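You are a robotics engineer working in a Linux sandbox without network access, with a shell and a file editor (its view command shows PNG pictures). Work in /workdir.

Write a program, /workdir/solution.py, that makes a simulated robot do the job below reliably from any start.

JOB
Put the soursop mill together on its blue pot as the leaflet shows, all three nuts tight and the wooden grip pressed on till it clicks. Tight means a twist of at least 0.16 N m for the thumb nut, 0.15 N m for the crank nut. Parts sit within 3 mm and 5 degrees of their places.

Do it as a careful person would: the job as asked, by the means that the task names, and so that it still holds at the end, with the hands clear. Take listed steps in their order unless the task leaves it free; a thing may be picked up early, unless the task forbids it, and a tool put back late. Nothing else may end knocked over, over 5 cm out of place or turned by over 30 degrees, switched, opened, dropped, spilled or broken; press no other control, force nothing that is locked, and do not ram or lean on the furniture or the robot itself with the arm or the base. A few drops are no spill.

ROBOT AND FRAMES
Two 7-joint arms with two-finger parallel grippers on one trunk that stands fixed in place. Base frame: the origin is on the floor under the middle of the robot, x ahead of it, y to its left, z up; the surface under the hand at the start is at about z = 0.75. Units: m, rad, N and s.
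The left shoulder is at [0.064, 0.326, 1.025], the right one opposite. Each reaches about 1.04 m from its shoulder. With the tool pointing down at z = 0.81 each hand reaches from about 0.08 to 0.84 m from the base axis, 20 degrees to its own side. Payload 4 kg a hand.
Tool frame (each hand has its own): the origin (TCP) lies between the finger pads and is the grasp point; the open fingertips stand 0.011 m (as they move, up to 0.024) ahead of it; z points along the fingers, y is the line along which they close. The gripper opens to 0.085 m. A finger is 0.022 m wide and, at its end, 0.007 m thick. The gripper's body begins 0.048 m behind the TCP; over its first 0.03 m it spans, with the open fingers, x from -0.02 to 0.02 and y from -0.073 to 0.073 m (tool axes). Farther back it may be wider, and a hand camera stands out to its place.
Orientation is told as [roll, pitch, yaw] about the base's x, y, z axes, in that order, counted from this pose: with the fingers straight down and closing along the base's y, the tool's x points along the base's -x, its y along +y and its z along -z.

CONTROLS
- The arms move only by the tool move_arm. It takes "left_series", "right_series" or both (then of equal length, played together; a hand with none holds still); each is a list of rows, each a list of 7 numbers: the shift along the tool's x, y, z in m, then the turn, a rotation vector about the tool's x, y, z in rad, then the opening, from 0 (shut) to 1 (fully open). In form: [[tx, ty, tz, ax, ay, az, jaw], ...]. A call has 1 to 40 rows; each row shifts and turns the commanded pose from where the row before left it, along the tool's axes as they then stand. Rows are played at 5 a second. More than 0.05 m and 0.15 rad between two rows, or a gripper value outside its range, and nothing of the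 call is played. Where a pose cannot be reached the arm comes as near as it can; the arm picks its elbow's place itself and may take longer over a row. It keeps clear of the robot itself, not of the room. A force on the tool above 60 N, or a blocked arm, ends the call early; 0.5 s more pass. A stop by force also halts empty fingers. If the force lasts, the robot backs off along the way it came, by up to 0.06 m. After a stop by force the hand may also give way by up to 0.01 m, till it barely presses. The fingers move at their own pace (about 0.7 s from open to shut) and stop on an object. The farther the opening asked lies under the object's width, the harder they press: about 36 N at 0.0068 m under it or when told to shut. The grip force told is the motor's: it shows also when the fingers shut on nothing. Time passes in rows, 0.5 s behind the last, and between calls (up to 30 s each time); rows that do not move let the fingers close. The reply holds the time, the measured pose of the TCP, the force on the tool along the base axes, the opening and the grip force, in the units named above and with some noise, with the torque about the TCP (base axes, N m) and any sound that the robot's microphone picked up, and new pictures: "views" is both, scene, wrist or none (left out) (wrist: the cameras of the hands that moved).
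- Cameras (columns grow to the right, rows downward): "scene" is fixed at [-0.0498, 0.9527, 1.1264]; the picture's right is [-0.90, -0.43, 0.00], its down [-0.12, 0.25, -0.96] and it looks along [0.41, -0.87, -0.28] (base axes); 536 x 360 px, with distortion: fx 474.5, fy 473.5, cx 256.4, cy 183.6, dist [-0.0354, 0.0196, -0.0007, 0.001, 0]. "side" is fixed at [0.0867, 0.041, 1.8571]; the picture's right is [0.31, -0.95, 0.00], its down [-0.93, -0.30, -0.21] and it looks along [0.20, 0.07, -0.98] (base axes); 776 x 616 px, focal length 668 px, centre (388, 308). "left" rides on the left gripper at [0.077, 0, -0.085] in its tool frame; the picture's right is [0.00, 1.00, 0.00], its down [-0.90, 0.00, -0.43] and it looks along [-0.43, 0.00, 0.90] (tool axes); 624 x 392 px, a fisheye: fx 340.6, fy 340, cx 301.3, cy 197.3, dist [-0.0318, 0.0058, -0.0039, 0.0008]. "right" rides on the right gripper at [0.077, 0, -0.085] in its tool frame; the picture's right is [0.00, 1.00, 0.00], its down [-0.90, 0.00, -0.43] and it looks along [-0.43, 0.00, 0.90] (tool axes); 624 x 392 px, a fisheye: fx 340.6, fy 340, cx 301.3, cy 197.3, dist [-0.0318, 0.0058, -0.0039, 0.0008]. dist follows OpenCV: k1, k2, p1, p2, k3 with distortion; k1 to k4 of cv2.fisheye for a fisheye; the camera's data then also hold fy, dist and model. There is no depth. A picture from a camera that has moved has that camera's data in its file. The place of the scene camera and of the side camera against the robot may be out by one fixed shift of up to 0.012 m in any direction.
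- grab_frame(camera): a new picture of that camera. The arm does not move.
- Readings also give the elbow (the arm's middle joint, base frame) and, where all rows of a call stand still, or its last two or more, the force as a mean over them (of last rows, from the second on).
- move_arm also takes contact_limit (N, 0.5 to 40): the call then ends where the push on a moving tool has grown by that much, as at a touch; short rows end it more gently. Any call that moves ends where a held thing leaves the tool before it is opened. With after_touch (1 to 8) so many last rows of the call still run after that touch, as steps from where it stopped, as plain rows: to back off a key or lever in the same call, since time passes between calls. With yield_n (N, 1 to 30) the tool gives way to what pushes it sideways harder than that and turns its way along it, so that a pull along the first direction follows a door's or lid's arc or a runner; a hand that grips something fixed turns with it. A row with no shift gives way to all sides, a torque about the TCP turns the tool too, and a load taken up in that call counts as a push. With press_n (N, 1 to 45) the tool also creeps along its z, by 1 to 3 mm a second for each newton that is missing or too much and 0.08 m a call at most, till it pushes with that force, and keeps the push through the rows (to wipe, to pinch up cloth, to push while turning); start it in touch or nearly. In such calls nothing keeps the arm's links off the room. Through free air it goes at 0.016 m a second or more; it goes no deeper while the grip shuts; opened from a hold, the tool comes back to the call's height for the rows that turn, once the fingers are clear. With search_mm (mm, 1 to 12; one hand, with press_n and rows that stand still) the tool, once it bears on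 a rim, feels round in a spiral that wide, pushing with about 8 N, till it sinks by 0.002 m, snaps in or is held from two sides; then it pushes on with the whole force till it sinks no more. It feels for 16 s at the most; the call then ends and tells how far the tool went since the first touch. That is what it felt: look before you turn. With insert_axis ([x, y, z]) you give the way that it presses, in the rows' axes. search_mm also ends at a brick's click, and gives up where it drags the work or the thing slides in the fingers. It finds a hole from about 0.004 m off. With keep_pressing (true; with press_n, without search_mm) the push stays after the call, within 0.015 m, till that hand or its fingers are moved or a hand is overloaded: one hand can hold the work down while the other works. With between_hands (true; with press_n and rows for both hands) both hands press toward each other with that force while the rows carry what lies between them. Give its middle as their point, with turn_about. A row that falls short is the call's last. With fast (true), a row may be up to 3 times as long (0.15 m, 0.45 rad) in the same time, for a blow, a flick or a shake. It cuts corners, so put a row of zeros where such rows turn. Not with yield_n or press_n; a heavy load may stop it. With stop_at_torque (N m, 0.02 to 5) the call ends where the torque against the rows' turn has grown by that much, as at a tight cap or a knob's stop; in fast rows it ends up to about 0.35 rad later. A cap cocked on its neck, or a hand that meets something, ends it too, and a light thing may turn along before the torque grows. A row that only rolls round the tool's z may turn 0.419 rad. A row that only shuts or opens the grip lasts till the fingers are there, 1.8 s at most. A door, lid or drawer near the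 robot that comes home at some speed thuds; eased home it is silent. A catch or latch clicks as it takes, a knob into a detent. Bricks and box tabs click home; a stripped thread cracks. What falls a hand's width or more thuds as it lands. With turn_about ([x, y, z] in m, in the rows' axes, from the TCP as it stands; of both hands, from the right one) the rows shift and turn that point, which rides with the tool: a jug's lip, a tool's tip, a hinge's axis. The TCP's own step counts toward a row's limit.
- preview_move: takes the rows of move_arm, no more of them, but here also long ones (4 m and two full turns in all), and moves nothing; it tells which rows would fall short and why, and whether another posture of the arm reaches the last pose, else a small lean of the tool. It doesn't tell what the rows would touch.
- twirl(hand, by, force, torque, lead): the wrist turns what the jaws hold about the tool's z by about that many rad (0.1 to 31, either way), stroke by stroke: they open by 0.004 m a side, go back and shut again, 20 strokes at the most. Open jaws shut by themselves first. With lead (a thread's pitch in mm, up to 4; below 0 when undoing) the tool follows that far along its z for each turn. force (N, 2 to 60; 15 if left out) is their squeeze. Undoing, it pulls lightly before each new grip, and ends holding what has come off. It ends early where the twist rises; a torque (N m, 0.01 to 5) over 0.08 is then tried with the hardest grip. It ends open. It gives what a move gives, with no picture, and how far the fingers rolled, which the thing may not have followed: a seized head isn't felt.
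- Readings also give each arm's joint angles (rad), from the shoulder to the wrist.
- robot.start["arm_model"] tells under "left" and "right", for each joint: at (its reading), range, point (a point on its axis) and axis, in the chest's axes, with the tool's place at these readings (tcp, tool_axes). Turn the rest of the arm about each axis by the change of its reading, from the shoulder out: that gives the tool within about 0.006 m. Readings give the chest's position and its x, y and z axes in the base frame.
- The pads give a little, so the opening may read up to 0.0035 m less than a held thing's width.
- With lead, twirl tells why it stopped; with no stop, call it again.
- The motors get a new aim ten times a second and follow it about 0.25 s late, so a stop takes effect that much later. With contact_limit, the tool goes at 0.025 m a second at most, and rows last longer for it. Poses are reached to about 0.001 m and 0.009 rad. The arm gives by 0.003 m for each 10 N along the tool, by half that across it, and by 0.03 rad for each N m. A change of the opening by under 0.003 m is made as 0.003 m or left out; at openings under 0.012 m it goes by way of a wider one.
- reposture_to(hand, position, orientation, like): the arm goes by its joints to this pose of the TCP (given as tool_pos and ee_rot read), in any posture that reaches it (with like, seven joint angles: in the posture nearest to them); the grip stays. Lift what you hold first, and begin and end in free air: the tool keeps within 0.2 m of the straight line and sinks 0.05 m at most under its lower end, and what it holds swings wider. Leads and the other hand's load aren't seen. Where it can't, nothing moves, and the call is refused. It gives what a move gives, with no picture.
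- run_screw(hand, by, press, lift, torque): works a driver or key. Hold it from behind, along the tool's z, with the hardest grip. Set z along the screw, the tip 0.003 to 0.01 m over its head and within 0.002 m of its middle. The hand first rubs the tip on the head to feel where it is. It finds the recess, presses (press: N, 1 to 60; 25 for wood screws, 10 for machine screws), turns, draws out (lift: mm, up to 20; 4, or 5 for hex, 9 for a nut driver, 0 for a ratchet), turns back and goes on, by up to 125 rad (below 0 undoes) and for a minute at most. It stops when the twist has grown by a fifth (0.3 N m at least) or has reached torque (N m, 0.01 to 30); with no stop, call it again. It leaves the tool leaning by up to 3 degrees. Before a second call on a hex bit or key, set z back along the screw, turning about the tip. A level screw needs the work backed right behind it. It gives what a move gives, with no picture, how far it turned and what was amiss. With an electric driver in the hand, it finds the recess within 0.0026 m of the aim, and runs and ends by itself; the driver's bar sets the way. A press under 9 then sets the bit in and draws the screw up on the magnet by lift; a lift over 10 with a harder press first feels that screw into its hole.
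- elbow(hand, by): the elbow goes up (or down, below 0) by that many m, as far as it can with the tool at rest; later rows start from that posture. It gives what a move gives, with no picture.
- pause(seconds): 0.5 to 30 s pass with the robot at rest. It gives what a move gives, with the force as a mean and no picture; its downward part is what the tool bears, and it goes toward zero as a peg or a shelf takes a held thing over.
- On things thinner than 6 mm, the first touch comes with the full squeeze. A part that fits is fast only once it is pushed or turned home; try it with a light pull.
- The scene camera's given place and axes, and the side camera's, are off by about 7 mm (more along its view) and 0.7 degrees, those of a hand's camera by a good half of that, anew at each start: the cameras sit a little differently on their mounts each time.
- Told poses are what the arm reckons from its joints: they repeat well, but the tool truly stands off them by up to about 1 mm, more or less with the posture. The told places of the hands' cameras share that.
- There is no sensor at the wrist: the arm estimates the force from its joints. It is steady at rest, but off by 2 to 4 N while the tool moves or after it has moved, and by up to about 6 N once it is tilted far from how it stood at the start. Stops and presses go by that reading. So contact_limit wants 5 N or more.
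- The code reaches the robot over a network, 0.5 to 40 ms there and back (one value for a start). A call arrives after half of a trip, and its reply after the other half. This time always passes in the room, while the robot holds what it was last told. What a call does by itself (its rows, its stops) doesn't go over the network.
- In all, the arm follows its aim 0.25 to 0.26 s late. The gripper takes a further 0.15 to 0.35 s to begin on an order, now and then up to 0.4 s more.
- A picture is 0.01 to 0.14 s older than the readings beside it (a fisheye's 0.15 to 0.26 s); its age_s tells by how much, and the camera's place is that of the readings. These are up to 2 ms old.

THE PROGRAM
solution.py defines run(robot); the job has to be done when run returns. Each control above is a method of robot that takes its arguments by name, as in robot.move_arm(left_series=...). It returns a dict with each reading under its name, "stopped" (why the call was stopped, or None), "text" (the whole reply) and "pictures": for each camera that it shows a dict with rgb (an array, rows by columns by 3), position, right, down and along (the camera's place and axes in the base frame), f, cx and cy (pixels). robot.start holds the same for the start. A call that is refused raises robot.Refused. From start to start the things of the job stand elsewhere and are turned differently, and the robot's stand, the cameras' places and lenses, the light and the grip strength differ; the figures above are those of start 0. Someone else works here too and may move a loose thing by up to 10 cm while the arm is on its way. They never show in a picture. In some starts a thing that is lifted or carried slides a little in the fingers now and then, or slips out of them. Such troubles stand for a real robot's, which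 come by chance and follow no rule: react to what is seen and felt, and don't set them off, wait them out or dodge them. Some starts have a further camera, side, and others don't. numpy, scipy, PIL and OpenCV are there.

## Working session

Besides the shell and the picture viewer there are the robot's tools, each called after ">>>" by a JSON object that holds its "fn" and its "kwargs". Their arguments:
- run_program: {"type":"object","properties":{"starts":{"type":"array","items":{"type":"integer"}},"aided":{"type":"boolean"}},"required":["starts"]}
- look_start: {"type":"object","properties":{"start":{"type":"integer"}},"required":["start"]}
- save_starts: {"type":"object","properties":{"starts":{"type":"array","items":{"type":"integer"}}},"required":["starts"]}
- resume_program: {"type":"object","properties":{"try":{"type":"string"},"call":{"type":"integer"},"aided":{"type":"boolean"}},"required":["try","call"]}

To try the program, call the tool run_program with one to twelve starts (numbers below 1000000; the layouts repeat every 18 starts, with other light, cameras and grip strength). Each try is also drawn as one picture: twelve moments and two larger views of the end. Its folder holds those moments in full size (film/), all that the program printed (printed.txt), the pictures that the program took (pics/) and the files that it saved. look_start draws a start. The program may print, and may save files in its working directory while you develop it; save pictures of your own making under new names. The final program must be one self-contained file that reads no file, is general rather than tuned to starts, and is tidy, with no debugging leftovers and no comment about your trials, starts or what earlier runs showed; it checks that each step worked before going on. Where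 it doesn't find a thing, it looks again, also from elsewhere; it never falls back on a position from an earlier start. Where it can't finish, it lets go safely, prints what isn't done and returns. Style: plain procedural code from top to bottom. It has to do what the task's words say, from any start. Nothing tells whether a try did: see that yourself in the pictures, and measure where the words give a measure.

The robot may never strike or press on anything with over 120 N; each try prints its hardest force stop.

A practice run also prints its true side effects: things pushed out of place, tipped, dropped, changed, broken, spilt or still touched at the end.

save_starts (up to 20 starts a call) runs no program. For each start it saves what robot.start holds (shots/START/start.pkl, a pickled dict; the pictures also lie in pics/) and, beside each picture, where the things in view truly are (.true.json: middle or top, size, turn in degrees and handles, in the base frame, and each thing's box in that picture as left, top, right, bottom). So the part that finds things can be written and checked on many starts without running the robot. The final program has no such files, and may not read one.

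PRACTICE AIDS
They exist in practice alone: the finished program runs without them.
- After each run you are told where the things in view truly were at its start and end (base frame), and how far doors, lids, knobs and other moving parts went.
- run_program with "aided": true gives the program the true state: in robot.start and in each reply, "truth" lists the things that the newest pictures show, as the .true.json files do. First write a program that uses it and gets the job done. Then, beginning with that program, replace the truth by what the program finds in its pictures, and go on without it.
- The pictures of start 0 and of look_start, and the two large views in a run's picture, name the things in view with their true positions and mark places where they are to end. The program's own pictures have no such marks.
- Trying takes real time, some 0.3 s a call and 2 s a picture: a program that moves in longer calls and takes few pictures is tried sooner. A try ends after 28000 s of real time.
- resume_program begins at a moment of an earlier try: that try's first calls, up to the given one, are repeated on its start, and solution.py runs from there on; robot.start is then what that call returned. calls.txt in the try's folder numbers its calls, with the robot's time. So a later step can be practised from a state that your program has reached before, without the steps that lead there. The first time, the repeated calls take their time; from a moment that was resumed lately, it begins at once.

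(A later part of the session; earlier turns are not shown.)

```bash
cd /workdir && cat src/j_steps.py
```

```text
# ---------------------------------------------------------------- the steps of the leaflet

SNUG, TIGHT = 0.1, 0.28
FASTENED = ("first thumb nut", "second thumb nut", "crank nut", "grip")
THREAD = 0.0062  # how far over its seat a nut comes to rest on the start of its thread


def seat_of(name):
    """The pose at which the part is to sit, going by what is known of the mill."""
    hand, parent, offset = SEATS[name]
    seat = pose(apply(S.places[parent], np.array(offset) * MM), UP * azimuth(S.places[parent][:3, 0]))
    if name == "hopper":
        return pose(seat[:3, 3], UP * (azimuth(seat[:3, 3] - shoulder(hand)) + np.pi / 2))
    return pose(seat[:3, 3], S.places["hopper"][:3, :3]) if name == "rotor" else seat


def ways_to_sit(name, seat):
    """(cost, pose)s: the seat, turned in each way that comes to the same. The crank is to point at the left hand."""
    count = 2 if name in ("hopper", "rotor", "bar", "crank") else 24
    ways = [spun(seat, angle) for angle in np.arange(count) * 2 * np.pi / count]
    return [(0.0, T) for T in ways if name != "crank" or T[1, 0] > 0]


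def rise_for(name, seat):
    """How high over its seat the part is clear of the mill."""
    points = obstacles(name)
    beneath = np.linalg.norm(points[:, :2] - seat[:2, 3], axis=1) < max(PARTS[name].radius + 0.02, 0.085 * (seat[2, 3] < 0.86))
    return points[beneath, 2].max() - seat[2, 3] + 0.02


def screens(*left_out):
    return [(PARTS[name], S.places[name]) for name in S.mounted if name not in left_out]


def best_spin(name, T, views, hiding, most=24):
    """T, turned about its own z axis by up to so many degrees, as suits the views best."""
    return max((spun(T, angle) for angle in np.radians(np.arange(-most, most + 1, 2))),
               key=lambda T: match(name, T, views, hiding, 2.5))


def move_mill(change):
    for name in ["pot"] + S.mounted:
        S.places[name] = change @ S.places[name]


def follow_mill(views):
    """Measure where the mill stands now; returns whether the views show it near its known place."""
    base, sight = ("hopper", "hopper") if S.mounted else ("pot", "rim")
    T = fit(sight, S.places[base], views, [0.005, 0.005, 0.0002, 0.001, 0.001, 0.01], (12, 10, 8, 6, 5, 4, 3, 2, 1.5, 1),
            screens(base))
    if match(sight, T, views, screens(base)) < 0.22:
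        return False
    move_mill(T @ inv(S.places[base]))
    if S.mounted:
        base, sight = ("bar", "bar") if "bar" in S.mounted else ("hopper", "ears")
        T = fit(sight, best_spin(sight, S.places[base], views, screens(base)), views, [0.0002] * 5 + [0.03], screens=screens(base))
        change = turned(np.eye(4), UP * turn_of(T @ inv(S.places[base]))[2], S.places["hopper"][:3, 3])
        move_mill(change)
    return True


def find_mill(hand):
    """Look for the mill from high above, after it has been moved."""
    base = "hopper" if S.mounted else "pot"
    old = S.places[base]
    views = look_at(hand, old[:3, 3], [(yaw, 0.3) for yaw in (2.2, np.pi, 4.1)], 0.36)
    if not views:
        raise Trouble("the mill cannot be seen")
    starts = [T for x in (-0.08, 0, 0.08) for y in (-0.08, 0, 0.08)
              for T in best_shifted(PARTS[base], [shifted(spun(old, a), [x, y, 0]) for a in np.radians(range(-40, 41, 8))],
                                    views, 0.006, 0.042, [0], 1)]
    T = max((fit(base, T, views, [0.01, 0.01, 1e-4, 1e-4, 1e-4, 0.1], (6, 4, 3, 2, 1.5, 1)) for T in starts),
            key=lambda T: match(base, T, views))
    if match(base, T, views) < 0.2:
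        raise Trouble("the mill was not found")
    move_mill(T @ inv(old))


def view_seat(hand, name):
    """Views from three sides of where the part is to sit."""
    for again in range(3):
        point = seat_of(name)[:3, 3]
        views = circle(hand, np.r_[point[:2], max(point[2], 0.845)], 0.2 if point[2] < 0.87 else 0.16)
        if len(views) > 1 and follow_mill(views) and np.linalg.norm(seat_of(name)[:3, 3] - point) < 0.015:
            return views
        find_mill(hand)
    raise Trouble(f"the seat of the {name} was not made out")


def measure_seat(name, views):
    """Fit the very thing that the part is to go onto; returns the seat."""
    if name == "rotor":
        S.places["sieve"] = fit("sieve", S.places["sieve"], views, [0.002, 0.002, 0.0003, 0.002, 0.002, 0.001],
                                screens=screens("sieve"))
    if name == "crank":
        S.places["rotor"] = fit("rotor", best_spin("rotor", S.places["rotor"], views, screens("rotor"), 88), views,
                                [0.001, 0.001, 0.0003, 0.01, 0.01, 0.05], screens=screens("rotor"))
    if name in ("spring", "bush", "bar", "crank"):
        S.places["rotor"] = fit("shaft", S.places["rotor"], views, [0.001, 0.001, 0.0003, 0.02, 0.02, 0.01],
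                                (6, 4, 3, 2, 1.5, 1, 1), screens("rotor"), about=UP * 0.015)
    if name == "bar":
        S.places["hopper"] = fit("ears", S.places["hopper"], views, [0.001, 0.001, 0.0003, 0.001, 0.001, 0.02], screens=screens())
    if name in ("crank nut", "grip"):
        S.places["crank"] = fit("crank", best_spin("crank", S.places["crank"], views, screens("crank"), 40), views,
                                [0.001, 0.001, 0.001, 0.02, 0.05, 0.05], (6, 4, 3, 2, 1.5, 1, 1), screens("crank"), about=(0, 0, 0))
    if "thumb nut" in name:
        return fit("stud", seat_of(name), views, [0.0015, 0.0015, 0.0002, 0.001, 0.001, 0.001], (8, 6, 4, 3, 2, 1.5, 1, 1))
    return seat_of(name)


def seen_on_seat(name, seat, views):
    """(match, pose) of the part on its seat or, if it has to be driven home, a little over that."""
    slack, hiding = [0.002, 0.002, 0.002, 0.04, 0.08 if name == "crank" else 0.04, 0.03], screens(name)
    starts = [shifted(seat, UP * up) for up in ((0, 0.005, 0.01) if name in FASTENED else (0,))]
    if name in ("hopper", "rotor", "crank"):
        starts = [best_spin(name, seat, views, hiding, 180 if name == "crank" else 90)]
    found = [fit(name, T, views, slack, (8, 6, 4, 3, 2, 1.5, 1, 1), hiding, about=(0, 0, 0)) for T in starts]
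    return max(((match(name, T, views, hiding), T) for T in found), key=lambda x: x[0])


def thread_on(hand, start, goal, allowed_short, lever=None):
    """Lower the held part from start to the goal. Where it catches, lift it a little and try beside that spot."""
    glide(hand, carrying(hand, start), 0.02)
    short = lower(hand, goal, 0.002 if gap(start, goal) > 0.04 else 0.0012)
    for count in range(1, 16):
        if short < allowed_short:
            return
        aside = heading(2.4 * count) * (0.5 + 0.12 * count) * MM
        twist = UP * (count % 3 - 1) * (count > 3) * 0.0008 / lever if lever else UP * 0
        share = min((short + 0.004) / (start[2, 3] - goal[2, 3]), 1.0)
        over, under = (turned(shifted(T, aside), twist, T[:3, 3])
                       for T in (shifted(goal, share * (start[:3, 3] - goal[:3, 3])), goal))
        move(hand, shifted(S.aim[hand], UP * 0.004))
        glide(hand, carrying(hand, over))
        short = lower(hand, under)
    if short >= allowed_short:
        raise Trouble(f"the {S.held[hand].name} does not go down onto its seat")


def bring(hand, name, seat):
    """Fetch the part and lower it as far as it goes by its own weight."""
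    S.mounted = [part for part in S.mounted if part != name]
    rise, ways = rise_for(name, seat), ways_to_sit(name, seat)
    fetch(hand, name, ways, rise)
    load = S.held[hand]
    goal = best_goal(hand, name, load.pose, load.width, ways, rise - 0.002)
    if goal is None:
        raise Trouble(f"the {name} cannot be brought over its seat")
    go(hand, carrying(hand, shifted(goal, UP * rise)))
    view = look(hand)
    if not inspect(hand, view):
        raise Trouble(f"the {name} has slid in the fingers")
    base, sight = ("hopper", "hopper") if S.mounted else ("pot", "rim")
    if match(sight, S.places[base], [without(view, [(name, view.tool @ load.pose)])], screens(base), 2.5) < 0.2:
        raise Trouble("the mill has been moved")
    start = shifted(goal, UP * {"hopper": 0.03, "sieve": 0.02, "rotor": 0.017, "grip": 0.022}.get(name, 0.014))
    if name in ("spring", "bush", "bar", "crank"):
        start = pose(apply(S.places["rotor"], UP * 0.105), goal[:3, :3])
    if name == "bar":
        midway = pose(apply(S.places["rotor"], UP * 0.077), goal[:3, :3])
        thread_on(hand, start, midway, 0.001)
        start = shifted(goal, UP * 0.0195)
    allowed_short = {"hopper": 0.008, "sieve": 0.005, "grip": 0.0175}.get(name, THREAD + 0.0022 if "nut" in name else 0.003)
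    thread_on(hand, start, goal, allowed_short, {"bar": STUD, "crank": 0.01}.get(name))
    S.places[name] = tool(hand) @ load.pose if name in FASTENED else goal
    S.mounted.append(name)


def upright_at(hand, position):
    """The tool's pose with the fingers straight down at the position, and no other turn."""
    return down_at(position, azimuth(-tool(hand)[:3, 0]))


def straddle(hand, name):
    """Set the open fingers upright round a nut that stands on its thread."""
    nut = S.places[name][:3, 3]
    grasp = max(GRASPS[name], key=lambda grasp: -grasp.pose[2, 2] - grasp.cost)
    set_opening(hand, grasp.width + 0.014)
    go(hand, down_at(nut + UP * (grasp.pose[2, 3] + 0.035)))
    if move(hand, down_at(nut + UP * grasp.pose[2, 3]), 0.004, contact_limit=8):
        raise Trouble(f"the fingers met something at the {name}")


def screw_down(hand, name, seat):
    """Run the nut between the fingers down its thread and tighten it."""
    height = tool(hand)[2, 3]
    lowest, torque = height - (S.places[name][2, 3] - seat[2, 3]) - 0.0005, SNUG
    for _ in range(12):
        reply = note(S.robot.twirl(hand=hand, by=15 if torque == SNUG else 0.4, lead=1.0, torque=torque))
        lose_aim(hand)
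        S.opening[hand], stopped = width_of(hand), reply["stopped"] or ""
        if "nothing" in stopped:
            S.mounted.remove(name)
            del S.places[name]
            raise Trouble(f"the {name} fell off its thread")
        height = max(height - reply["fingers rolled"] / (2 * np.pi) * MM, lowest)
        glide(hand, upright_at(hand, [*tool(hand)[:2, 3], height]))
        if torque == TIGHT and "torque asked for" in stopped:
            S.fast.append(name)
            return glide(hand, backed(S.aim[hand], 0.04), 0.02)
        torque = TIGHT if stopped else torque
    raise Trouble(f"the {name} does not come tight")


def fence_crank(hand):
    """Set the fingers loosely round the crank's pin, so that the rotor cannot turn, with the crank along the bar."""
    crank, options = S.places["crank"], []
    set_opening(hand, 0.03)
    points = obstacles("crank")
    askew = wrap(azimuth(S.places["bar"][:3, 0]) - azimuth(crank[:3, 0]), np.pi)
    pin = apply(crank, [PIN, 0, 0.024])
    for grasp in grasps(8, 0, [4], leans=[55, 65]):
        T = pose(pin, levelled(crank)[:3, :3]) @ grasp.pose
        inward = -unit(T[:2, 2]) @ crank[:2, 0]
        before = inward > 0.8 and clearance(T, 0.03, points) > 0.004 and posture(hand, backed(T, 0.07))
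        if before and way_is_clear(hand, [backed(T, 0.07)]) and follow(hand, before[1], T) is not None:
            options.append((before[0] - 3 * inward - T[2, 2] + 2 * T[2, 0], T))
    if not options:
        raise Trouble("the crank cannot be held")
    T = min(options, key=lambda option: option[0])[1]
    go(hand, backed(T, 0.07))
    glide(hand, backed(T, 0.02))
    if move(hand, T, 0.004, contact_limit=8) and gap(tool(hand), T) > 0.003:
        raise Trouble("the fingers met something at the crank")
    set_opening(hand, 0.012)
    play(hand, [turned(T, UP * angle, crank[:3, 3]) for angle in np.linspace(0, askew + 0.03, 8)[1:]])
    S.places["crank"] = turned(crank, UP * askew, crank[:3, 3])
    S.places["rotor"] = turned(S.places["rotor"], UP * askew, crank[:3, 3])


def tighten(hand, name, seat):
    """Tighten a nut that is held on its thread, or stands on it."""
    load = S.held[hand]
    if load and (np.linalg.norm(load.pose[:2, 3]) > 0.0015 or tilt(load.pose) < np.pi - 0.04):
        let_go(hand)
    if not S.held[hand]:
        straddle(hand, name)
    S.held[hand] = None
    if name == "crank nut":
        fence_crank(other(hand))
    screw_down(hand, name, seat)
    if name == "crank nut":
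        set_opening(other(hand), 0.03)
        glide(other(hand), backed(S.aim[other(hand)], 0.07), 0.02)


def press_down(hand, depth):
    """Press straight down, harder and harder, until something clicks."""
    goal = shifted(tool(hand), -UP * depth)
    for limit in (12, 12, 12, 12):
        move(hand, goal, 0.002, contact_limit=limit)
        if "click" in S.now["text"]:
            return True
    return False


def press_grip(hand, seat):
    """Press the grip home on its pin: in the fingers if it is held, else with their tips."""
    if S.held[hand]:
        clicked = press_down(hand, (tool(hand) @ S.held[hand].pose)[2, 3] - seat[2, 3] + 0.02)
        let_go(hand)
    else:
        set_opening(hand, 0)
        top = apply(S.places["grip"], UP * 0.042)
        for lean in (0, 0.15, 0.3):
            T = pose(top, UP * (azimuth(top - shoulder(hand)) + np.pi)) @ DOWN @ pose(turn=(0, lean, 0)) @ pose(-UP * reach_of_tips(0))
            if travel(hand, shifted(T, UP * 0.018)):
                break
        else:
            raise Trouble("the grip cannot be reached")
        clicked = press_down(hand, top[2] - seat[2, 3])
        glide(hand, shifted(T, UP * 0.02), 0.01)
    if clicked:
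        S.fast.append("grip")


def advance(name):
    """Look at the part's seat and do what is still lacking there; returns whether nothing was."""
    hand = SEATS[name][0]
    views = view_seat(hand, name)
    seat = measure_seat(name, views)
    score, T = seen_on_seat(name, seat, views)
    S.before = S.before or SimpleNamespace(score=score, views=views)
    aside, above = np.linalg.norm(T[:2, 3] - seat[:2, 3]), T[2, 3] - seat[2, 3]
    there = score > max(0.25, S.before.score + 0.1) and aside < 0.003 and tilt(T) < np.radians(12 if name == "crank" else 7)
    if there:
        S.mounted += [name] * (name not in S.mounted)
        level = name in ("hopper", "sieve", "bar")
        S.places[name] = pose([*T[:2, 3], seat[2, 3]], UP * azimuth(T[:3, 0])) if level else T
        if abs(above) < 0.0025 and (name in S.fast or name not in FASTENED):
            return True
    if not (there and name in FASTENED):
        bring(hand, name, seat)
    if "nut" in name:
        tighten(hand, name, seat)
    elif name == "grip":
        press_grip(hand, seat)
    else:
        let_go(hand)
    return False


def withdraw():
    """Bring both hands into free air, and set down what they still hold."""
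    for hand in HANDS[::-1]:
        rest()
        lose_aim(hand)
        load = S.held[hand]
        if load:
            move(hand, shifted(S.aim[hand], UP * np.clip(0.94 - (tool(hand) @ load.pose)[2, 3], 0, 0.12)), 0.01)
            set_down(hand, free_places(load.name, [hand], levelled(tool(hand) @ load.pose)))
        elif not way_is_clear(hand, [tool(hand)]):
            set_opening(hand, width_of(hand) + 0.01)
            move(hand, backed(S.aim[hand], 0.06), 0.01)


def attempt(step, *arguments):
    """Do a step, after leaving behind what went wrong in the last; None if it goes wrong itself."""
    try:
        if S.troubled:
            withdraw()
        S.troubled = False
        return step(*arguments)
    except Trouble as trouble:
        print(f"Trouble: {trouble}.")
        S.troubled = True


def run(robot):
    begin(robot)
    lacking = list(SEATS)
    if any(attempt(look_round) for _ in range(2)):
        for name in ("grip", "spring"):
            any(attempt(stand_up, name) for _ in range(4))
        while lacking and any(attempt(advance, lacking[0]) for _ in range(8)):
            lacking, S.before = lacking[1:], None
    for hand in HANDS:
        attempt(park, hand)
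    print(f"Not done: {', '.join(lacking)}." if lacking else "The mill is together.")
```

```bash
cd /workdir && cat tmp/dev.py mk.sh build.py tmp/ed.py tmp/rp.py tmp/v.py tmp/sum.py; ls tmp runs
```

```text
# ---- development harness
import pickle,os,sys,time,json,traceback,builtins
np.set_printoptions(precision=2,suppress=True,linewidth=200)
D=SimpleNamespace(calls=0,fits=[],log=None,t0=time.time(),quiet=0,truth={},last={},lastlook=0)
def log(*a):
    if D.log is None: D.log=open('log.txt','a')
    builtins.print(f'[{D.calls} {float(S.now.get("clock",0)) if hasattr(S,"now") else 0:.0f}s]',*a,file=D.log,flush=True)
def print(*a): builtins.print(*a); log('PRINT',*a)
NAMES={'enamel catch pot':'pot','mill hopper':'hopper','sieve disc':'sieve','red paddle rotor':'rotor','coil spring':'spring','brass bush':'bush','bridge bar':'bar','crank arm':'crank','crank nut':'crank nut','wooden crank grip':'grip','thumb nut':'thumb nut'}
class Proxy:
    def __init__(s,r): s.r=r; s.Refused=r.Refused; s.start=r.start
    def __getattr__(s,k):
        def f(**kw):
            try: rep=getattr(s.r,k)(**kw)
            except s.Refused as e: log('REFUSED',k,e); raise
            D.calls+=1; D.last=rep
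            if rep.get('truth'): D.truth=rep['truth']
            t=rep.get('text','')
            extra=[l for l in t.split('\n') if l.strip() and not l.startswith(('clock','left_','right_','chest','picture','truth','left joints','right joints','stopped in row'))]
            hand=kw.get('hand') or ('left' if 'left_series' in kw else 'right')
            with open('trace.txt','a') as h:
                if hand+'_tool_pos' in rep: h.write(f'{D.calls} {rep["clock"]} {k} {hand} {len(kw.get(hand+"_series",[]))} {np.array(rep[hand+"_tool_pos"])*1000} {np.degrees(rep[hand+"_ee_rot"])} F{np.array(rep[hand+"_wrist_force"])} T{np.array(rep[hand+"_torque"])} w{rep[hand+"_grip_width"]*1000:.1f} {kw.get("contact_limit","")} {(rep.get("stopped") or "")[:40]}\n')
            if k!='grab_frame' and (rep.get('stopped') or extra): log(k,{a:(round(b,2) if isinstance(b,float) else b) for a,b in kw.items() if 'series' not in a and a not in('views','like','position','orientation')},'|',(rep.get('stopped') or '')[:110],'|',' / '.join(extra)[:400])
            return rep
        return f
def show(T): return f'{(T[:3,3]*1000).round(1)} tilt {np.degrees(tilt(T)):.1f}@{np.degrees(azimuth(T[:3,2])):.0f} yaw {np.degrees(azimuth(T[:3,0])):.1f}'
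def vs_truth(name,T):
    c=apply(T,PARTS[name].middle); L=[t for t in D.truth if NAMES.get(t['name'])==name.replace('first ','').replace('second ','')]
    if not L: return ''
    t=min(L,key=lambda t:np.linalg.norm(c-t['centre'])); return f'TRUE-ME {((t["centre"]-c)*1000).round(1)} tilt {t["tilt"]} yaw {t["yaw"]}'
_look=look
def look(hand):
    v=_look(hand); v.id=(os.getcwd(),D.calls,hand); v.width=float(reading(hand,'grip_width')); D.lastlook=D.calls
    with open('views.pkl','ab') as f: pickle.dump(dict(id=v.id,width=v.width,reading=tool(hand),aim=S.aim[hand],held=S.held[hand],mount=S.mount[hand],places=dict(S.places),mounted=list(S.mounted),truth=D.last.get('truth'),**{k:getattr(v,k) for k in('tool','focal','centre','dist')},rgb=v.rgb.astype(np.uint8)),f)
    return v
def keep(name,T,views):
    with open('fits.pkl','ab') as f: pickle.dump((D.calls,name,T,[(v.id,v.pose) for v in views]),f)
_fit=fit
def fit(name,start,views,slack,*a,**k):
    T=_fit(name,start,views,slack,*a,**k)
    if not D.quiet:
        sc=k.get('screens',a[1] if len(a)>1 else ())
        log('  fit',name,[v.id[1] for v in views],show(T),'d',((T[:3,3]-start[:3,3])*1000).round(1),'m',np.array([match(name,T,[v],sc) for v in views]),vs_truth(name,T) if T[2,3]>0.5 else '')
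        keep(name,T,views)
    return T
def wrap_fn(name,before=None,after=None,quiet=0):
    f=globals()[name]
    def g(*a,**k):
        if before: before(*a,**k)
        D.quiet+=quiet
        try: r=f(*a,**k)
        finally: D.quiet-=quiet
        if after: after(r,*a,**k)
        return r
    globals()[name]=g
def _rec(r,name,views,point,reach):
    if not D.quiet: log('  recognise',name,[v.id[1] for v in views],f'{r[0]:.2f}',show(r[1]),vs_truth(name,r[1])); keep(name,r[1],views)
wrap_fn('recognise',after=_rec,quiet=1)
wrap_fn('find_fittings',quiet=1)
wrap_fn('find_mill',before=lambda *a:log('FIND MILL'),quiet=1)
wrap_fn('take_stock',after=lambda r,v,*a:log('stock',[x.id[1] for x in v],{n:(middle_of(n)*1000).round().astype(int).tolist()+[round(np.degrees(tilt(S.places[n])))] if n in S.places else None for n in SEATS if n not in S.mounted}),quiet=1)
wrap_fn('take',before=lambda h,n,g,o:log('take',h,n,f'lean {np.degrees(np.pi-tilt(g.pose)):.0f} tooltilt {np.degrees(np.pi-tilt(S.places[n]@g.pose)):.0f} cost {g.cost:.1f} room {(o-g.width)*1000:.0f}'),after=lambda r,h,n,g,o:log('  taken',f'pinch {S.held[h].width*1000:.1f} now {width_of(h)*1000:.1f} off plan',(S.held[h].pose[:3,3]-inv(g.pose)[:3,3])*1000))
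wrap_fn('lower',after=lambda r,h,g,*a,**k:log('  lower',S.held[h].name,f'short {r*1000:.1f}',((tool(h)@S.held[h].pose)[:2,3]*1000).round(1),'F',reading(h,'wrist_force')))
wrap_fn('set_down',before=lambda h,p:log('set_down',h,S.held[h].name))
def _sos(r,n,seat,v):
    log('onseat',n,f'score {r[0]:.2f} off',((r[1][:3,3]-seat[:3,3])*1000).round(1),f'tilt {np.degrees(tilt(r[1])):.1f} yaw {np.degrees(azimuth(r[1][:3,0])):.1f} seat',show(seat),vs_truth(n,r[1])); keep(n,r[1],v)
wrap_fn('seen_on_seat',after=_sos,quiet=1)
def _sih(r,n,start,v):
    log('  inhand',n,v.id[1],f'score {r[1]:.2f} px {r[2]:.1f} d',((r[0][:3,3]-start[:3,3])*1000).round(1),np.degrees(turn_of(r[0]@inv(start))).round(1)); keep(n,v.tool@r[0],[v])
wrap_fn('seen_in_hand',after=_sih,quiet=1)
wrap_fn('fence_crank',before=lambda h:log('FENCE'))
wrap_fn('straddle',before=lambda h,n:log('STRADDLE'))
wrap_fn('press_down',after=lambda r,h,d:log('PRESSED',r,'F',reading(h,'wrist_force')))
def checkpoint(tag):
    import resource
    st={k:v for k,v in vars(S).items() if k!='robot'}
    if S.before: st['before']=SimpleNamespace(score=S.before.score,views=[SimpleNamespace(**{k:x for k,x in vars(v).items() if k not in('smooth','edges')}) for v in S.before.views])
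    st['now']={k:v for k,v in S.now.items() if k!='pictures'}
    pickle.dump((D.calls,st),open(f'cp_{tag}.pkl','wb')); log('CHECKPOINT',tag,f'real {time.time()-D.t0:.0f} cpu {time.process_time():.0f} rss {resource.getrusage(0).ru_maxrss//1024}')
wrap_fn('advance',before=lambda n:checkpoint(f'{D.calls}_{n.replace(" ","_")}'))
_run=run
def run(robot):
    try: _run(Proxy(robot))
    except Exception: log(traceback.format_exc()); raise
    finally: checkpoint('end')
def restore(robot,path):
    D.calls,st=pickle.load(open('/workdir/runs/'+path,'rb')); vars(S).update(st); S.robot=robot; S.samples={h:0 for h in HANDS}; D.t0=time.time()
    S.now.update({k:v for k,v in robot.start.items() if k.startswith(('left_','right_','clock'))})
    for v in (S.before.views if S.before else ()): v.smooth=cv2.GaussianBlur(v.rgb.astype(np.float32),(0,0),0.6); v.edges=edge_directions(v.smooth)
cd /workdir && cat tmp/dev.py "$@" > tmp/extra.py && python3 build.py tmp/extra.py && python3 -c "import solution"
import glob,sys
def text(): return ''.join(open(f).read() for f in sorted(glob.glob('/workdir/src/*.py'))).rstrip()+'\n'
if __name__=='__main__':
    open('/workdir/mill.py','w').write(text())
    if len(sys.argv)>1: open('/workdir/solution.py','w').write(text()+(open(sys.argv[1]).read() if sys.argv[1]!='final' else ''))
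def sub(f,a,b,n=1):
    f='/workdir/src/'+[x for x in __import__('os').listdir('/workdir/src') if x[0]==f][0] if len(f)==1 else f
    s=open(f).read(); assert s.count(a)>=1,(f,a); open(f,'w').write(s.replace(a,b) if n==0 else s.replace(a,b,n))
def cut(f,a,b,new):
    f='/workdir/src/'+[x for x in __import__('os').listdir('/workdir/src') if x[0]==f][0] if len(f)==1 else f
    s=open(f).read(); i=s.index(a); j=s.index(b,i) if b else len(s); open(f,'w').write(s[:i]+new+s[j:])
import sys; sys.path.insert(0,'/workdir/tmp')
from fits import *
import mill,time
from mill import *
def show(T): return f'{(T[:3,3]*1000).round(1)} tilt {np.degrees(tilt(T)):.1f}@{np.degrees(azimuth(T[:3,2])):.0f} yaw {np.degrees(azimuth(T[:3,0])):.1f}'
def replay(run,ids,state=None):
    run=glob.glob('/workdir/runs/'+run+'*')[0]; R=views_of(run)
    vars(S).update(pickle.load(open(run+'/cp_end.pkl','rb'))[1])
    r=R[state or ids[-1]]; S.places=dict(r['places']); S.mounted=list(r['mounted']); S.mount[r['id'][2]]=r['mount']; S.wrong=[]; S.held={h:None for h in HANDS}
    V=[view_of(R[i]) for i in ids]
    for v in V: v.pose=v.tool@CAMERA@S.mount[v.hand]
    return V,R
# raw crop of a stored view: run id[:cx:cy:half] ...
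import sys; sys.path.insert(0,'/workdir/tmp')
from fits import *
run=glob.glob('/workdir/runs/'+sys.argv[1]+'*')[0]; cols=int(sys.argv[2]); R=views_of(run); o=[]; size=1500//cols
for a in sys.argv[3:]:
    a=list(map(int,a.split(':'))); im=R[a[0]]['rgb'][:,:,::-1]
    if len(a)>1:
        cx,cy,h=a[1:]; im=cv2.copyMakeBorder(im,200,200,200,200,0)[200+cy-h:200+cy+h,200+cx-h:200+cx+h]; im=cv2.resize(im[::-1,::-1],(size,size),interpolation=cv2.INTER_CUBIC)
    else: im=cv2.resize(im[::-1,::-1],(size,size*392//624),interpolation=cv2.INTER_CUBIC)
    cv2.putText(im,str(a[0]),(3,14),0,0.5,(0,255,255),1); o.append(im)
sheet(o,cols)
# compact digest of run logs: python3 tmp/sum.py 016 [parts...]
import sys,glob,re,numpy as np
def nums(s): return np.array([float(x) for x in re.findall(r'-?\d+\.?\d*',s)])
for d in sorted(glob.glob('/workdir/runs/'+sys.argv[1]+'*')):
    out=[]; cur=''; ref=None; part=''
    for l in open(d+'/log.txt'):
        c=l[1:l.index(' ')] if l.startswith('[') else ''; b=l[l.index(']')+1:].strip() if l.startswith('[') else ''
        if b.startswith('CHECKPOINT'):
            n=b.split()[1]; ref=None; k=n.partition('_')[2]
            if k and k==part: cur+=f' |{c}'
            else: out.append(cur); cur=f' {n[:14]}:'; part=k
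        elif b.startswith('recognise'):
            m=re.match(r'recognise (.*?) \[.*?\] (\S+) .*tilt (\S+)@.*?(TRUE-ME (\[.*\]) tilt (\d+))?( yaw \S+)?$',b)
            if m and (m[1].replace(' ','_')==part or not part):
                t=re.search(r'TRUE-ME (\[.*\]) tilt (\d+)',b); e=np.linalg.norm(nums(t[1])) if t else 0
                cur+=f' R{m[2][1:]}'+(f't{float(m[3]):.0f}' if float(m[3])>3 else '')+(f'(e{e:.0f})' if e>2 else '')+(f'(T{t[2]})' if t and abs(int(t[2])-float(m[3]))>5 else '')
        elif b.startswith('take '): m=re.search(r'lean (\d+) tooltilt (\d+)',b); cur+=f' take{c}'+(f'/L{m[1]}' if m[1]!='0' else '')
        elif b.startswith('taken'):
            v=nums(b); cur+=f'(off {v[2]:.1f},{v[4]:.1f})' if abs(v[2])>1 or abs(v[4])>1.2 else ''
        elif b.startswith('SLIDE'): cur+=' '+b
        elif b.startswith('set_down'): cur+=' down'; ref=None
        elif b.startswith('lower'):
            v=nums(b[b.index('short'):]); cur+=f' {v[0]:.1f}'+('' if ref is None else f'@{v[1]-ref[0]:.1f},{v[2]-ref[1]:.1f}'); ref=v[1:3] if ref is None else ref
        elif b.startswith('twirl '):
            v=re.search(r'rolled: (\S+)',b); cur+=f' tw{float(v[1]):.1f}'+'!'*('torque asked' in b)+'?'*('nothing' in b or 'too hard' in b) if v else ' tw?'
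        elif b.startswith('inhand'):
            v=nums(b[b.index('score'):]); cur+=f' h{v[0]:.1f}/{v[1]:.0f}' if (v[0]<0.35 or (v[1]>3 and 'take' not in cur[-12:])) else ''
        elif b.startswith('onseat'):
            v=nums(b[b.index('score'):]); cur+=f' S{v[0]:.2f}'+(f'({np.hypot(v[1],v[2]):.1f},{v[3]:.1f},t{v[4]:.0f})' if v[0]>0.25 else '')
        elif b.startswith(('FENCE','STRADDLE','PRESSED')): cur+=' '+b[:13]
        elif b.startswith('stock'): cur+=' STOCK'
        elif b.startswith('FIND MILL'): cur+=' FINDMILL'
        elif b.startswith('PRINT'): cur+=f' <{c} {b[b.find(":")+2:][:60]}>'
        elif b.startswith('REFUSED'): cur+=' REFUSED'
        if 'heard' in b: cur+=f' *{c}'+re.search(r'heard: (\w+)',b)[1]
    print(d.split('/')[-1])
    for o in out+[cur]:
        if o and (len(sys.argv)<3 or any(a in o[:20] for a in sys.argv[2:])): print(o[:420])
runs:
002_start0
003_start0
004_start0
005_start0
006_start13
007_start13
008_start13
009_start13
010_start13
011_start13
012_start13
013_start18
013_start19
013_start23
014_start20
014_start21
014_start22
014_start24
014_start25
014_start26
014_start27
014_start28
015_start29
015_start30
015_start31
015_start32
015_start33
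015_start34
015_start35
016_start18
016_start19
016_start21
016_start22
016_start31
016_start35
017_start36
017_start37
017_start38
017_start39
017_start40
017_start41
017_start42
017_start43
017_start44
018_start36
018_start38
018_start39
018_start40
018_start41
018_start42

tmp:
a.py
base.py
both.sh
c1.py
c2.py
c3.py
c4.py
c5.py
crop.py
data.py
dev.py
e1.py
ed.py
extra.py
fits.py
g1.py
g2.py
g3.py
g4.py
g5.py
g6.py
g7.py
geo.py
gt18.pkl
gt19.pkl
gt20.pkl
gt21.pkl
gt22.pkl
gt23.pkl
gt24.pkl
gt25.pkl
gt26.pkl
gt27.pkl
gt28.pkl
gt29.pkl
gt30.pkl
gt31.pkl
gt32.pkl
gt33.pkl
gt34.pkl
gt35.pkl
lg.sh
lint.py
m.png
m2.png
m3.png
m_crank.png
m_rotor.png
m_sieve.png
mont.py
mounts0.pkl
mounts13.pkl
o1.py
o_a.txt
o_b.txt
o_c.txt
p1.py
p2.py
p3.py
p4.py
p5.py
p6.py
prep18.pkl
prep19.pkl
prep20.pkl
prep21.pkl
prep22.pkl
prep23.pkl
prep24.pkl
prep25.pkl
prep26.pkl
prep27.pkl
prep28.pkl
prep29.pkl
prep30.pkl
prep31.pkl
prep32.pkl
prep33.pkl
prep34.pkl
prep35.pkl
prof
q1.py
r1.py
r2.py
r2_18.pkl
r2_27.pkl
r3.py
rp.py
s1.py
s2.py
s3.py
sheet.py
sheet0.png
sheet1.png
sheet2.png
show.py
sl.py
stock18.pkl
stock19.pkl
stock20.pkl
stock21.pkl
stock22.pkl
stock23.pkl
stock24.pkl
stock25.pkl
stock27.pkl
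stock28.pkl
stock29.pkl
stock30.pkl
stock31.pkl
stock32.pkl
stock33.pkl
stock34.pkl
sum.py
table18.pkl
table19.pkl
table20.pkl
table21.pkl
table22.pkl
table23.pkl
table24.pkl
table25.pkl
table26.pkl
table27.pkl
table28.pkl
table29.pkl
table30.pkl
table31.pkl
table32.pkl
table33.pkl
table34.pkl
table35.pkl
tr.py
truth.py
ty.py
v.py
w1.py
x1.py
x2.py
x3.py
```

```bash
cd /workdir && python3 tmp/sum.py 018 | cut -c1-330; cat tmp/p4.py tmp/both.sh tmp/lg.sh tmp/fits.py
```

```text
018_start36
 STOCK R.60t85 R.48 take77/L30 down <90 the grip slipped out of the fingers.> STOCK R.37t85 take136/L90 down h0.7/3 5.5 R.58t85 take168/L30 down REFUSED REFUSED *189thud <189 the grip slipped out of the fingers.> STOCK R.09t85(e89)(T0) STOCK R.54
 278_hopper: S0.09 R.56 take298/L27(off 1.3,-0.5) h0.4/8 -0.6 |322 S0.54(0.0,-0.0,t0)
 332_sieve: S0.26(0.5,0.1,t1) R.54 take350/L15 0.6 |374 S0.61(0.5,1.1,t0)
 384_rotor: S0.35(0.4,-1.9,t1) R.59t15 take404 -0.5 |429 S0.59(0.3,-0.6,t0)
 439_spring: S0.16 R.45 take457 -0.7 |480 S0.55(0.8,0.9,t1)
 490_bush: S0.33(1.5,-5.1,t1) R.54 take508 0.0 |530 S0.58(0.2,-0.1,t1)
 540_bar: S0.23 R.67 take558 -3.5 0.1@0.1,-0.3 |585 S0.61(0.9,0.6,t1)
 595_first_thum: S0.11 R.57 take615 <625 the first thumb nut slipped out of the fingers.> |627 S0.12 STOCK R.58 take680 6.3 tw15.0 tw14.0 tw8.3! tw0.4 tw0.1! |715 S0.53(0.5,0.3,t1)
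 725_second_thu: S0.11 R.54 take749 6.0 tw15.0 tw14.5 tw7.9! tw0.4 tw0.0! |787 S0.57(0.2,0.4,t2)
 797_crank: S0.15 R.56 take817 0.4 |839 S0.46(0.5,0.3,t6)
 849_crank_nut: S0.12 R.41t42 take868/L30 down h0.6/6 11.6 R.43 take900 5.9@197.6,134.0 FENCE tw14.7 tw12.6 tw10.6! tw0.4 tw0.4 tw0.0! |951 S0.48(0.5,-0.1,t2)
 963_grip: S0.15 R.52 take982 0.0 *1003snap PRESSED False |1010 S0.42(0.4,-1.7,t3) <1022 the right hand met something: stopped in row 2 (right hand):> |1024 S0.44(0.3,-2.2,t3) <1036 the right hand met something: stopped in row 2 (right hand):> |1038 S0.42(0.3,-2.1,t2) <1050 the right hand met something: stopped in row 2 (right h
 end:
018_start38
 STOCK R.42t85 take77/L90 down 5.7 R.36t85 take109/L30 h0.3/1 down REFUSED REFUSED 5.0 R.42
 146_hopper: S0.08 R.57 take166/L27 REFUSED REFUSED REFUSED REFUSED REFUSED REFUSED h0.4/7 -1.2 |195 S0.60(0.0,-0.0,t0)
 205_sieve: S0.26(0.6,-0.1,t2) R.58 take223 0.5 |247 S0.63(0.4,1.3,t0)
 257_rotor: S0.33(0.6,-2.1,t1) R.54t36 take277/L30 h0.3/1 h0.4/5 -0.8 |304 S0.54(0.3,-0.7,t0)
 314_spring: S0.17 R.43 take332 0.2 |355 S0.56(0.6,1.0,t1)
 365_bush: S0.26(1.3,-3.7,t2) R.52 take383 0.3 |408 S0.56(0.5,-0.0,t1)
 418_bar: S0.23 R.58 take436 -2.6 0.4@-0.3,0.2 |463 S0.55(0.5,0.9,t1)
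 473_first_thum: S0.13 R.54 take493 6.0 tw15.0 tw13.6 tw8.8! tw0.4 tw0.1! |528 S0.59(0.2,0.2,t1)
 538_second_thu: S0.13 R.58 take557 5.7 tw15.0 tw14.0 tw8.8! tw0.4 tw0.1! |592 S0.59(0.6,0.1,t2)
 602_crank: S0.16 R.53 take622 0.5 |646 S0.50(0.6,0.4,t5)
 656_crank_nut: S0.14 R.54 take675 6.6 FENCE tw14.8 tw12.6 tw10.0! tw0.2! |720 S0.20 R.05(e153) STOCK R.15t89(e661)(T2) STOCK R.17(e687) STOCK R.15t68(e654)(T2) STOCK <905 the crank nut was not found.> |907 S0.21 R.18t84(e667)(T2) STOCK R.14(e636) STOCK R.14(e682) STOCK R.18(e691) STOCK <1088 the crank nut was not found.> |1090 
 end:
018_start39
 STOCK R.49t85 R.38 take77/L45 down 5.4
 102_hopper: S0.11 R.55 take122/L27 0.7 |146 S0.60(0.1,-0.2,t0)
 156_sieve: S0.26(0.1,0.1,t1) R.59 take174 1.0 |198 S0.63(1.0,0.6,t0)
 208_rotor: S0.30(0.6,-1.3,t1) R.51t20 take229 -0.7 |256 S0.50(0.5,-0.7,t0)
 266_spring: S0.16 R.39 take284 h0.3/4 h0.4/4 0.6 |307 S0.50(1.1,0.8,t1)
 317_bush: S0.27(2.4,-2.5,t1) R.57 take336 0.6 |360 S0.53(1.0,-0.0,t1)
 370_bar: S0.22 R.57 take388 2.6 2.4@-2.0,0.6 -1.9@-1.1,-1.2 0.3@-0.4,-1.2 |423 S0.53(0.2,0.6,t1)
 433_first_thum: S0.16 R.50 take453 5.8 tw15.0 tw14.0 tw8.7! tw0.4 tw0.2! |488 S0.60(0.9,-0.0,t0)
 498_second_thu: S0.14 R.55 take519 6.7 tw15.0 tw14.5 tw7.9! tw0.4 tw0.2! |556 S0.60(1.0,-0.4,t1)
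 566_crank: S0.16 R.54 take586 0.4 |608 S0.49(0.4,-0.1,t2)
 618_crank_nut: S0.11 R.34t43 take636/L45 down 5.9 R.44 take668 7.2@121.8,202.4 FENCE tw14.7 tw12.6 tw11.9! tw0.4 tw0.4 tw0.4 tw0.4 tw0.4 tw0.4 tw0.4 tw0.4 tw0.4 <732 the crank nut does not come tight.> |738 S0.24 R.05(e153) STOCK R.15(e589) STOCK STOCK R.15(e615) STOCK <914 the crank nut was not found.> |916 S0.25 STOCK R.11(e5
 end:
018_start40
 STOCK R.48t85 take77/L90 down 4.0 R.63t85 R.61t15 R.68 take109/L30 down REFUSED 4.9
 136_hopper: S0.09 R.58 take156/L27 h0.3/3 0.3 |181 S0.59(0.0,0.0,t0)
 191_sieve: S0.25 R.56 take209 0.5 |233 S0.63(0.2,0.6,t0)
 243_rotor: S0.34(0.4,-1.5,t1) R.69t15 take264 -1.0 |291 S0.62(0.4,-0.5,t0)
 301_spring: S0.21 R.56 take319 0.7 |342 S0.62(0.2,0.2,t1)
 352_bush: S0.33(2.4,-5.0,t1) R.61t29 take370/L15 down 4.2 R.61 take402 0.5@16.3,276.6 |424 S0.65(0.4,-0.2,t0)
 434_bar: S0.28(0.5,-5.0,t2) R.65 take452 -2.5 0.1@-0.1,-0.9 |479 S0.61(0.8,-0.3,t2)
 489_first_thum: S0.12 R.55 take509 7.1 tw15.0 tw14.0 tw8.8! tw0.1! |541 S0.61(0.4,1.3,t1)
 551_second_thu: S0.15 R.51t49 take572 down 4.9 R.61 take607 6.5@17.2,-548.7 tw15.0 tw14.5 tw8.3! tw0.0! |642 S0.59(1.1,0.7,t2)
 652_crank: S0.17 R.69 take672 -0.3 |696 S0.55(0.2,-0.0,t2)
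 706_crank_nut: S0.17 R.61 take728 7.3 FENCE tw15.0 tw12.7 tw11.4! tw0.4 tw0.4 tw0.4 tw0.4 tw0.4 tw0.4 tw0.4 tw0.4 tw0.4 <792 the crank nut does not come tight.> |798 S0.25 R.05(e153) STOCK R.19t60(e329)(T2) STOCK R.15t44(e660)(T2) STOCK R.17(e359) STOCK <977 the crank nut was not found.> |979 S0.25 R.15t145(e639)(T2) STOCK R.17
 end:
018_start41
 STOCK R.55t85 take126/L60 down REFUSED 4.6
 152_hopper: S0.10 R.52 take174/L27 0.2 |198 S0.57(0.0,-0.0,t0)
 208_sieve: S0.24 R.55 take226 1.2 |251 S0.60(0.8,1.3,t0)
 261_rotor: S0.32(0.4,-2.1,t0) R.52t29 take282/L30 0.2 |304 S0.54(0.3,-0.3,t0)
 314_spring: S0.18 R.44 take332 55.5 55.5@0.2,0.1 55.7@0.9,0.9 55.6@1.2,0.9 55.4@-0.3,-0.6 55.4@1.2,0.0 55.2@0.2,1.0 55.3@0.0,-0.9 55.6@1.6,0.8 -0.6@-3.1,0.5 |391 S0.55(0.3,0.7,t1)
 401_bush: S0.29(1.7,-2.1,t0) R.52 take419 -0.2 |441 S0.59(0.6,-0.2,t0)
 451_bar: S0.25 R.59 take469 -2.3 0.3@0.1,-0.2 |496 S0.60(0.6,0.7,t1)
 506_first_thum: S0.15 R.53 take526 5.6 tw15.0 tw13.8 tw8.8! tw0.1! |558 S0.56(0.1,0.1,t2)
 568_second_thu: S0.12 R.56 take587 6.4 tw15.0 tw14.1 tw8.5! tw0.0! |622 S0.54(0.6,0.1,t2)
 632_crank: S0.17 R.44t28 take652/L45 down 5.9 R.61 take687 -0.0@179.9,82.8 |711 S0.54(0.5,0.5,t5)
 721_crank_nut: S0.12 R.42t30(T42) take745/L30 h0.3/2 down h0.4/3 6.4 R.49 take783 9.1@64.8,411.2 6.1@63.6,411.5 FENCE tw14.7 tw12.6 tw10.3! tw0.2! |830 S0.28(0.4,-0.6,t2)
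 842_grip: S0.22 R.58 take861/L15 14.2 *880snap PRESSED False |887 S0.47(0.4,-1.4,t2) <899 the right hand met something: stopped in row 2 (right hand):> |901 S0.48(0.6,-1.8,t3) <913 the right hand met something: stopped in row 2 (right hand):> |915 S0.48(0.9,-1.3,t3) <927 the right hand met something: stopped in row 2 (right han
 end:
018_start42
 STOCK R.55t85 take77/L45 <91 the grip slipped out of the fingers.> STOCK R.60t85 take137/L45 down 5.4 R.36t90(e10) R.50t15 take181/L90 h0.3/4 down 4.8 R.35t90 take213/L60 down REFUSED REFUSED 5.9
 237_hopper: S0.11 R.60 take259/L27 5.8 |283 S0.60(0.9,4.3,t3) R.14(e47) STOCK STOCK STOCK STOCK <438 the hopper was not found.> |440 FINDMILL <458 the mill was not found.> |460 FINDMILL <478 the mill was not found.> |480 FINDMILL <498 the mill was not found.> |500 FINDMILL <518 the mill was not found.> |520 FINDMILL <538 the mi
 end:
from p5 import *
got=[]
def _take(c,thing,*p): got[:]=[c,thing,p]
def _sd(c,places): got.append(places)
mill.take=_take; mill.set_down=_sd
def tl(T): return f'{np.degrees(np.pi-tilt(T)):.0f}'
for s in map(int,sys.argv[1:]):
    setup(s,'hopper'); o=f'{s}'
    for n in ('spring','bush'):
        T=S.places[n]
        if T[:3, 2] @ (EASY - T[:3, 3]) < 0: T = T @ pose(2 * PARTS[n].middle, (0, np.pi, 0)); S.places[n]=spun(T, azimuth(T[2, :2]))
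    S.resting={h:np.zeros((1,3)) for h in HANDS}; S.resting={h:links(forward(h,posture(h,HOME[h])[1])[1]) for h in HANDS}
    for n in ['grip!','spring!']+list(SEATS):
        pre=n.endswith('!'); n=n.rstrip('!')
        hand=SEATS[n][0]; t1=time.time(); seat=seat_of(n); rise=rise_for(n,seat); goals=ways_to_sit(n,seat); note_='' if hand==SEATS[n][0] else ' SWAP'
        for k in range(4):
            up=tilt(S.places[n])<np.radians({"sieve": 25, "rotor": 50, "crank": 12}.get(n,8))
            if up and n not in('sieve','rotor','crank'): S.places[n]=levelled(S.places[n])
            if pre and tilt(S.places[n])<1: plan=None; break
            plan=up and plan_pick(hand,n,goals,rise,0 if 'nut' in n else 30)
            if plan: break
            try: rearrange(hand,n); c,thing,p,places=got
            except Trouble: note_+=' NOWAY'; break
            g=best_goal(c,thing,inv(p[0].pose),p[0].width,places,0.05)
            note_+=f' [{"" if thing==n else "MOVE "+thing}{"" if c==hand else " OTHER"} t{np.degrees(tilt(S.places[thing])):.0f}>{np.degrees(tilt(g)):.0f} {tl(S.places[thing]@p[0].pose)}/{tl(g@p[0].pose)} w{(p[1]-p[0].width)*1000:.0f} c{p[0].cost:.1f} d{gap(g,S.places[thing])*100:.0f}]'
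            S.places[thing]=shifted(g,-UP*0.003)
        if plan and plan[1]-plan[0].width<0.019: note_+=f' w{(plan[1]-plan[0].width)*1000:.0f}'
        if plan and plan[0].cost>0.01+0.2*(n=='crank'): note_+=f' c{plan[0].cost:.1f}'
        if plan and n!='hopper' and tl(plan[0].pose)!='0': note_+=' L'+tl(plan[0].pose)
        if not plan and not pre: note_+=' FAIL'
        if time.time()-t1>4: note_+=f' {time.time()-t1:.0f}s'
        if note_: o+=f'|{n}{note_}'
        if not pre: S.places[n]=goals[0][1]; S.mounted.append(n)
    print(o,flush=True)
export OMP_NUM_THREADS=1; timeout 570 python3 "$@" 27 28 29 30 31 32 33 34 35 > o_a.txt 2>&1 &
timeout 570 python3 "$@" 18 19 20 21 22 23 24 25 26 > o_b.txt 2>&1; wait
# lg.sh run from to  -> log + trace lines of these calls
d=$(ls -d /workdir/runs/$1*|head -1)
( awk -v a=$2 -v b=$3 '{c=substr($1,2)+0; if(c>=a&&c<=b){$1="";$2=""; print c".5",$0}}' $d/log.txt | sed 's/stopped in row/row/; s/the force on the tool changed by as much.*/TOUCH/' | cut -c1-${W:-200}
[ -z "$4" ] && awk -v a=$2 -v b=$3 '$1>=a&&$1<=b&&$3!="pause"&&$3!="grab_frame"' $d/trace.txt | sed 's/  */ /g; s/\[ /[/g; s/move_arm/mv/; s/stopped in row/row/' | cut -c1-150 ) | sort -s -n -k1,1
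# contact sheet of fits: run dir, cols, selectors (call numbers or name)
import sys,pickle; sys.path.insert(0,'/workdir'); sys.path.insert(0,'/workdir/tmp')
from geo import *
def stream(f):
    out=[]
    with open(f,'rb') as h:
        while True:
            try: out.append(pickle.load(h))
            except EOFError: return out
_V={}
def views_of(run):
    if run not in _V: _V[run]={r['id'][1]:r for r in stream(run+'/views.pkl')}
    return _V[run]
def view_of(r,P=None):
    rgb=r['rgb'].astype(np.float32)
    v=SimpleNamespace(hand=r['id'][2],id=r['id'],tool=r['reading'],pose=r['reading']@CAMERA@r['mount'],rgb=rgb,smooth=cv2.GaussianBlur(rgb,(0,0),0.6),focal=r['focal'],centre=r['centre'],dist=r['dist'],usable=np.ones(rgb.shape[:2],np.uint8),edges=edge_directions(cv2.GaussianBlur(rgb,(0,0),0.6)),rec=r)
    mask_fingers(v,r['width'])
    if P is not None: v.pose=P
    return v
if __name__=='__main__':
    run=glob.glob('/workdir/runs/'+sys.argv[1]+'*')[0]; cols=int(sys.argv[2]); sel=sys.argv[3:]; ims=[]; size=1500//cols
    for c,name,T,vs in stream(run+'/fits.pkl'):
        if sel and not any(s==str(c) or s==name or ('-' in s and int(s.split('-')[0])<=c<=int(s.split('-')[1])) for s in sel): continue
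        for id,P in vs:
            v=view_of(views_of(id[0] if os.path.exists(id[0]) else run)[id[1]],P); v.rgb=v.rgb*(0.75+0.25*v.usable[...,None])
            im=overlay(v,[(PARTS[name],T)],size=size); cv2.putText(im,f'{c} {name} v{id[1]}',(3,14),0,0.45,(0,255,255),1); ims.append(im)
    sheet(ims,cols)
```

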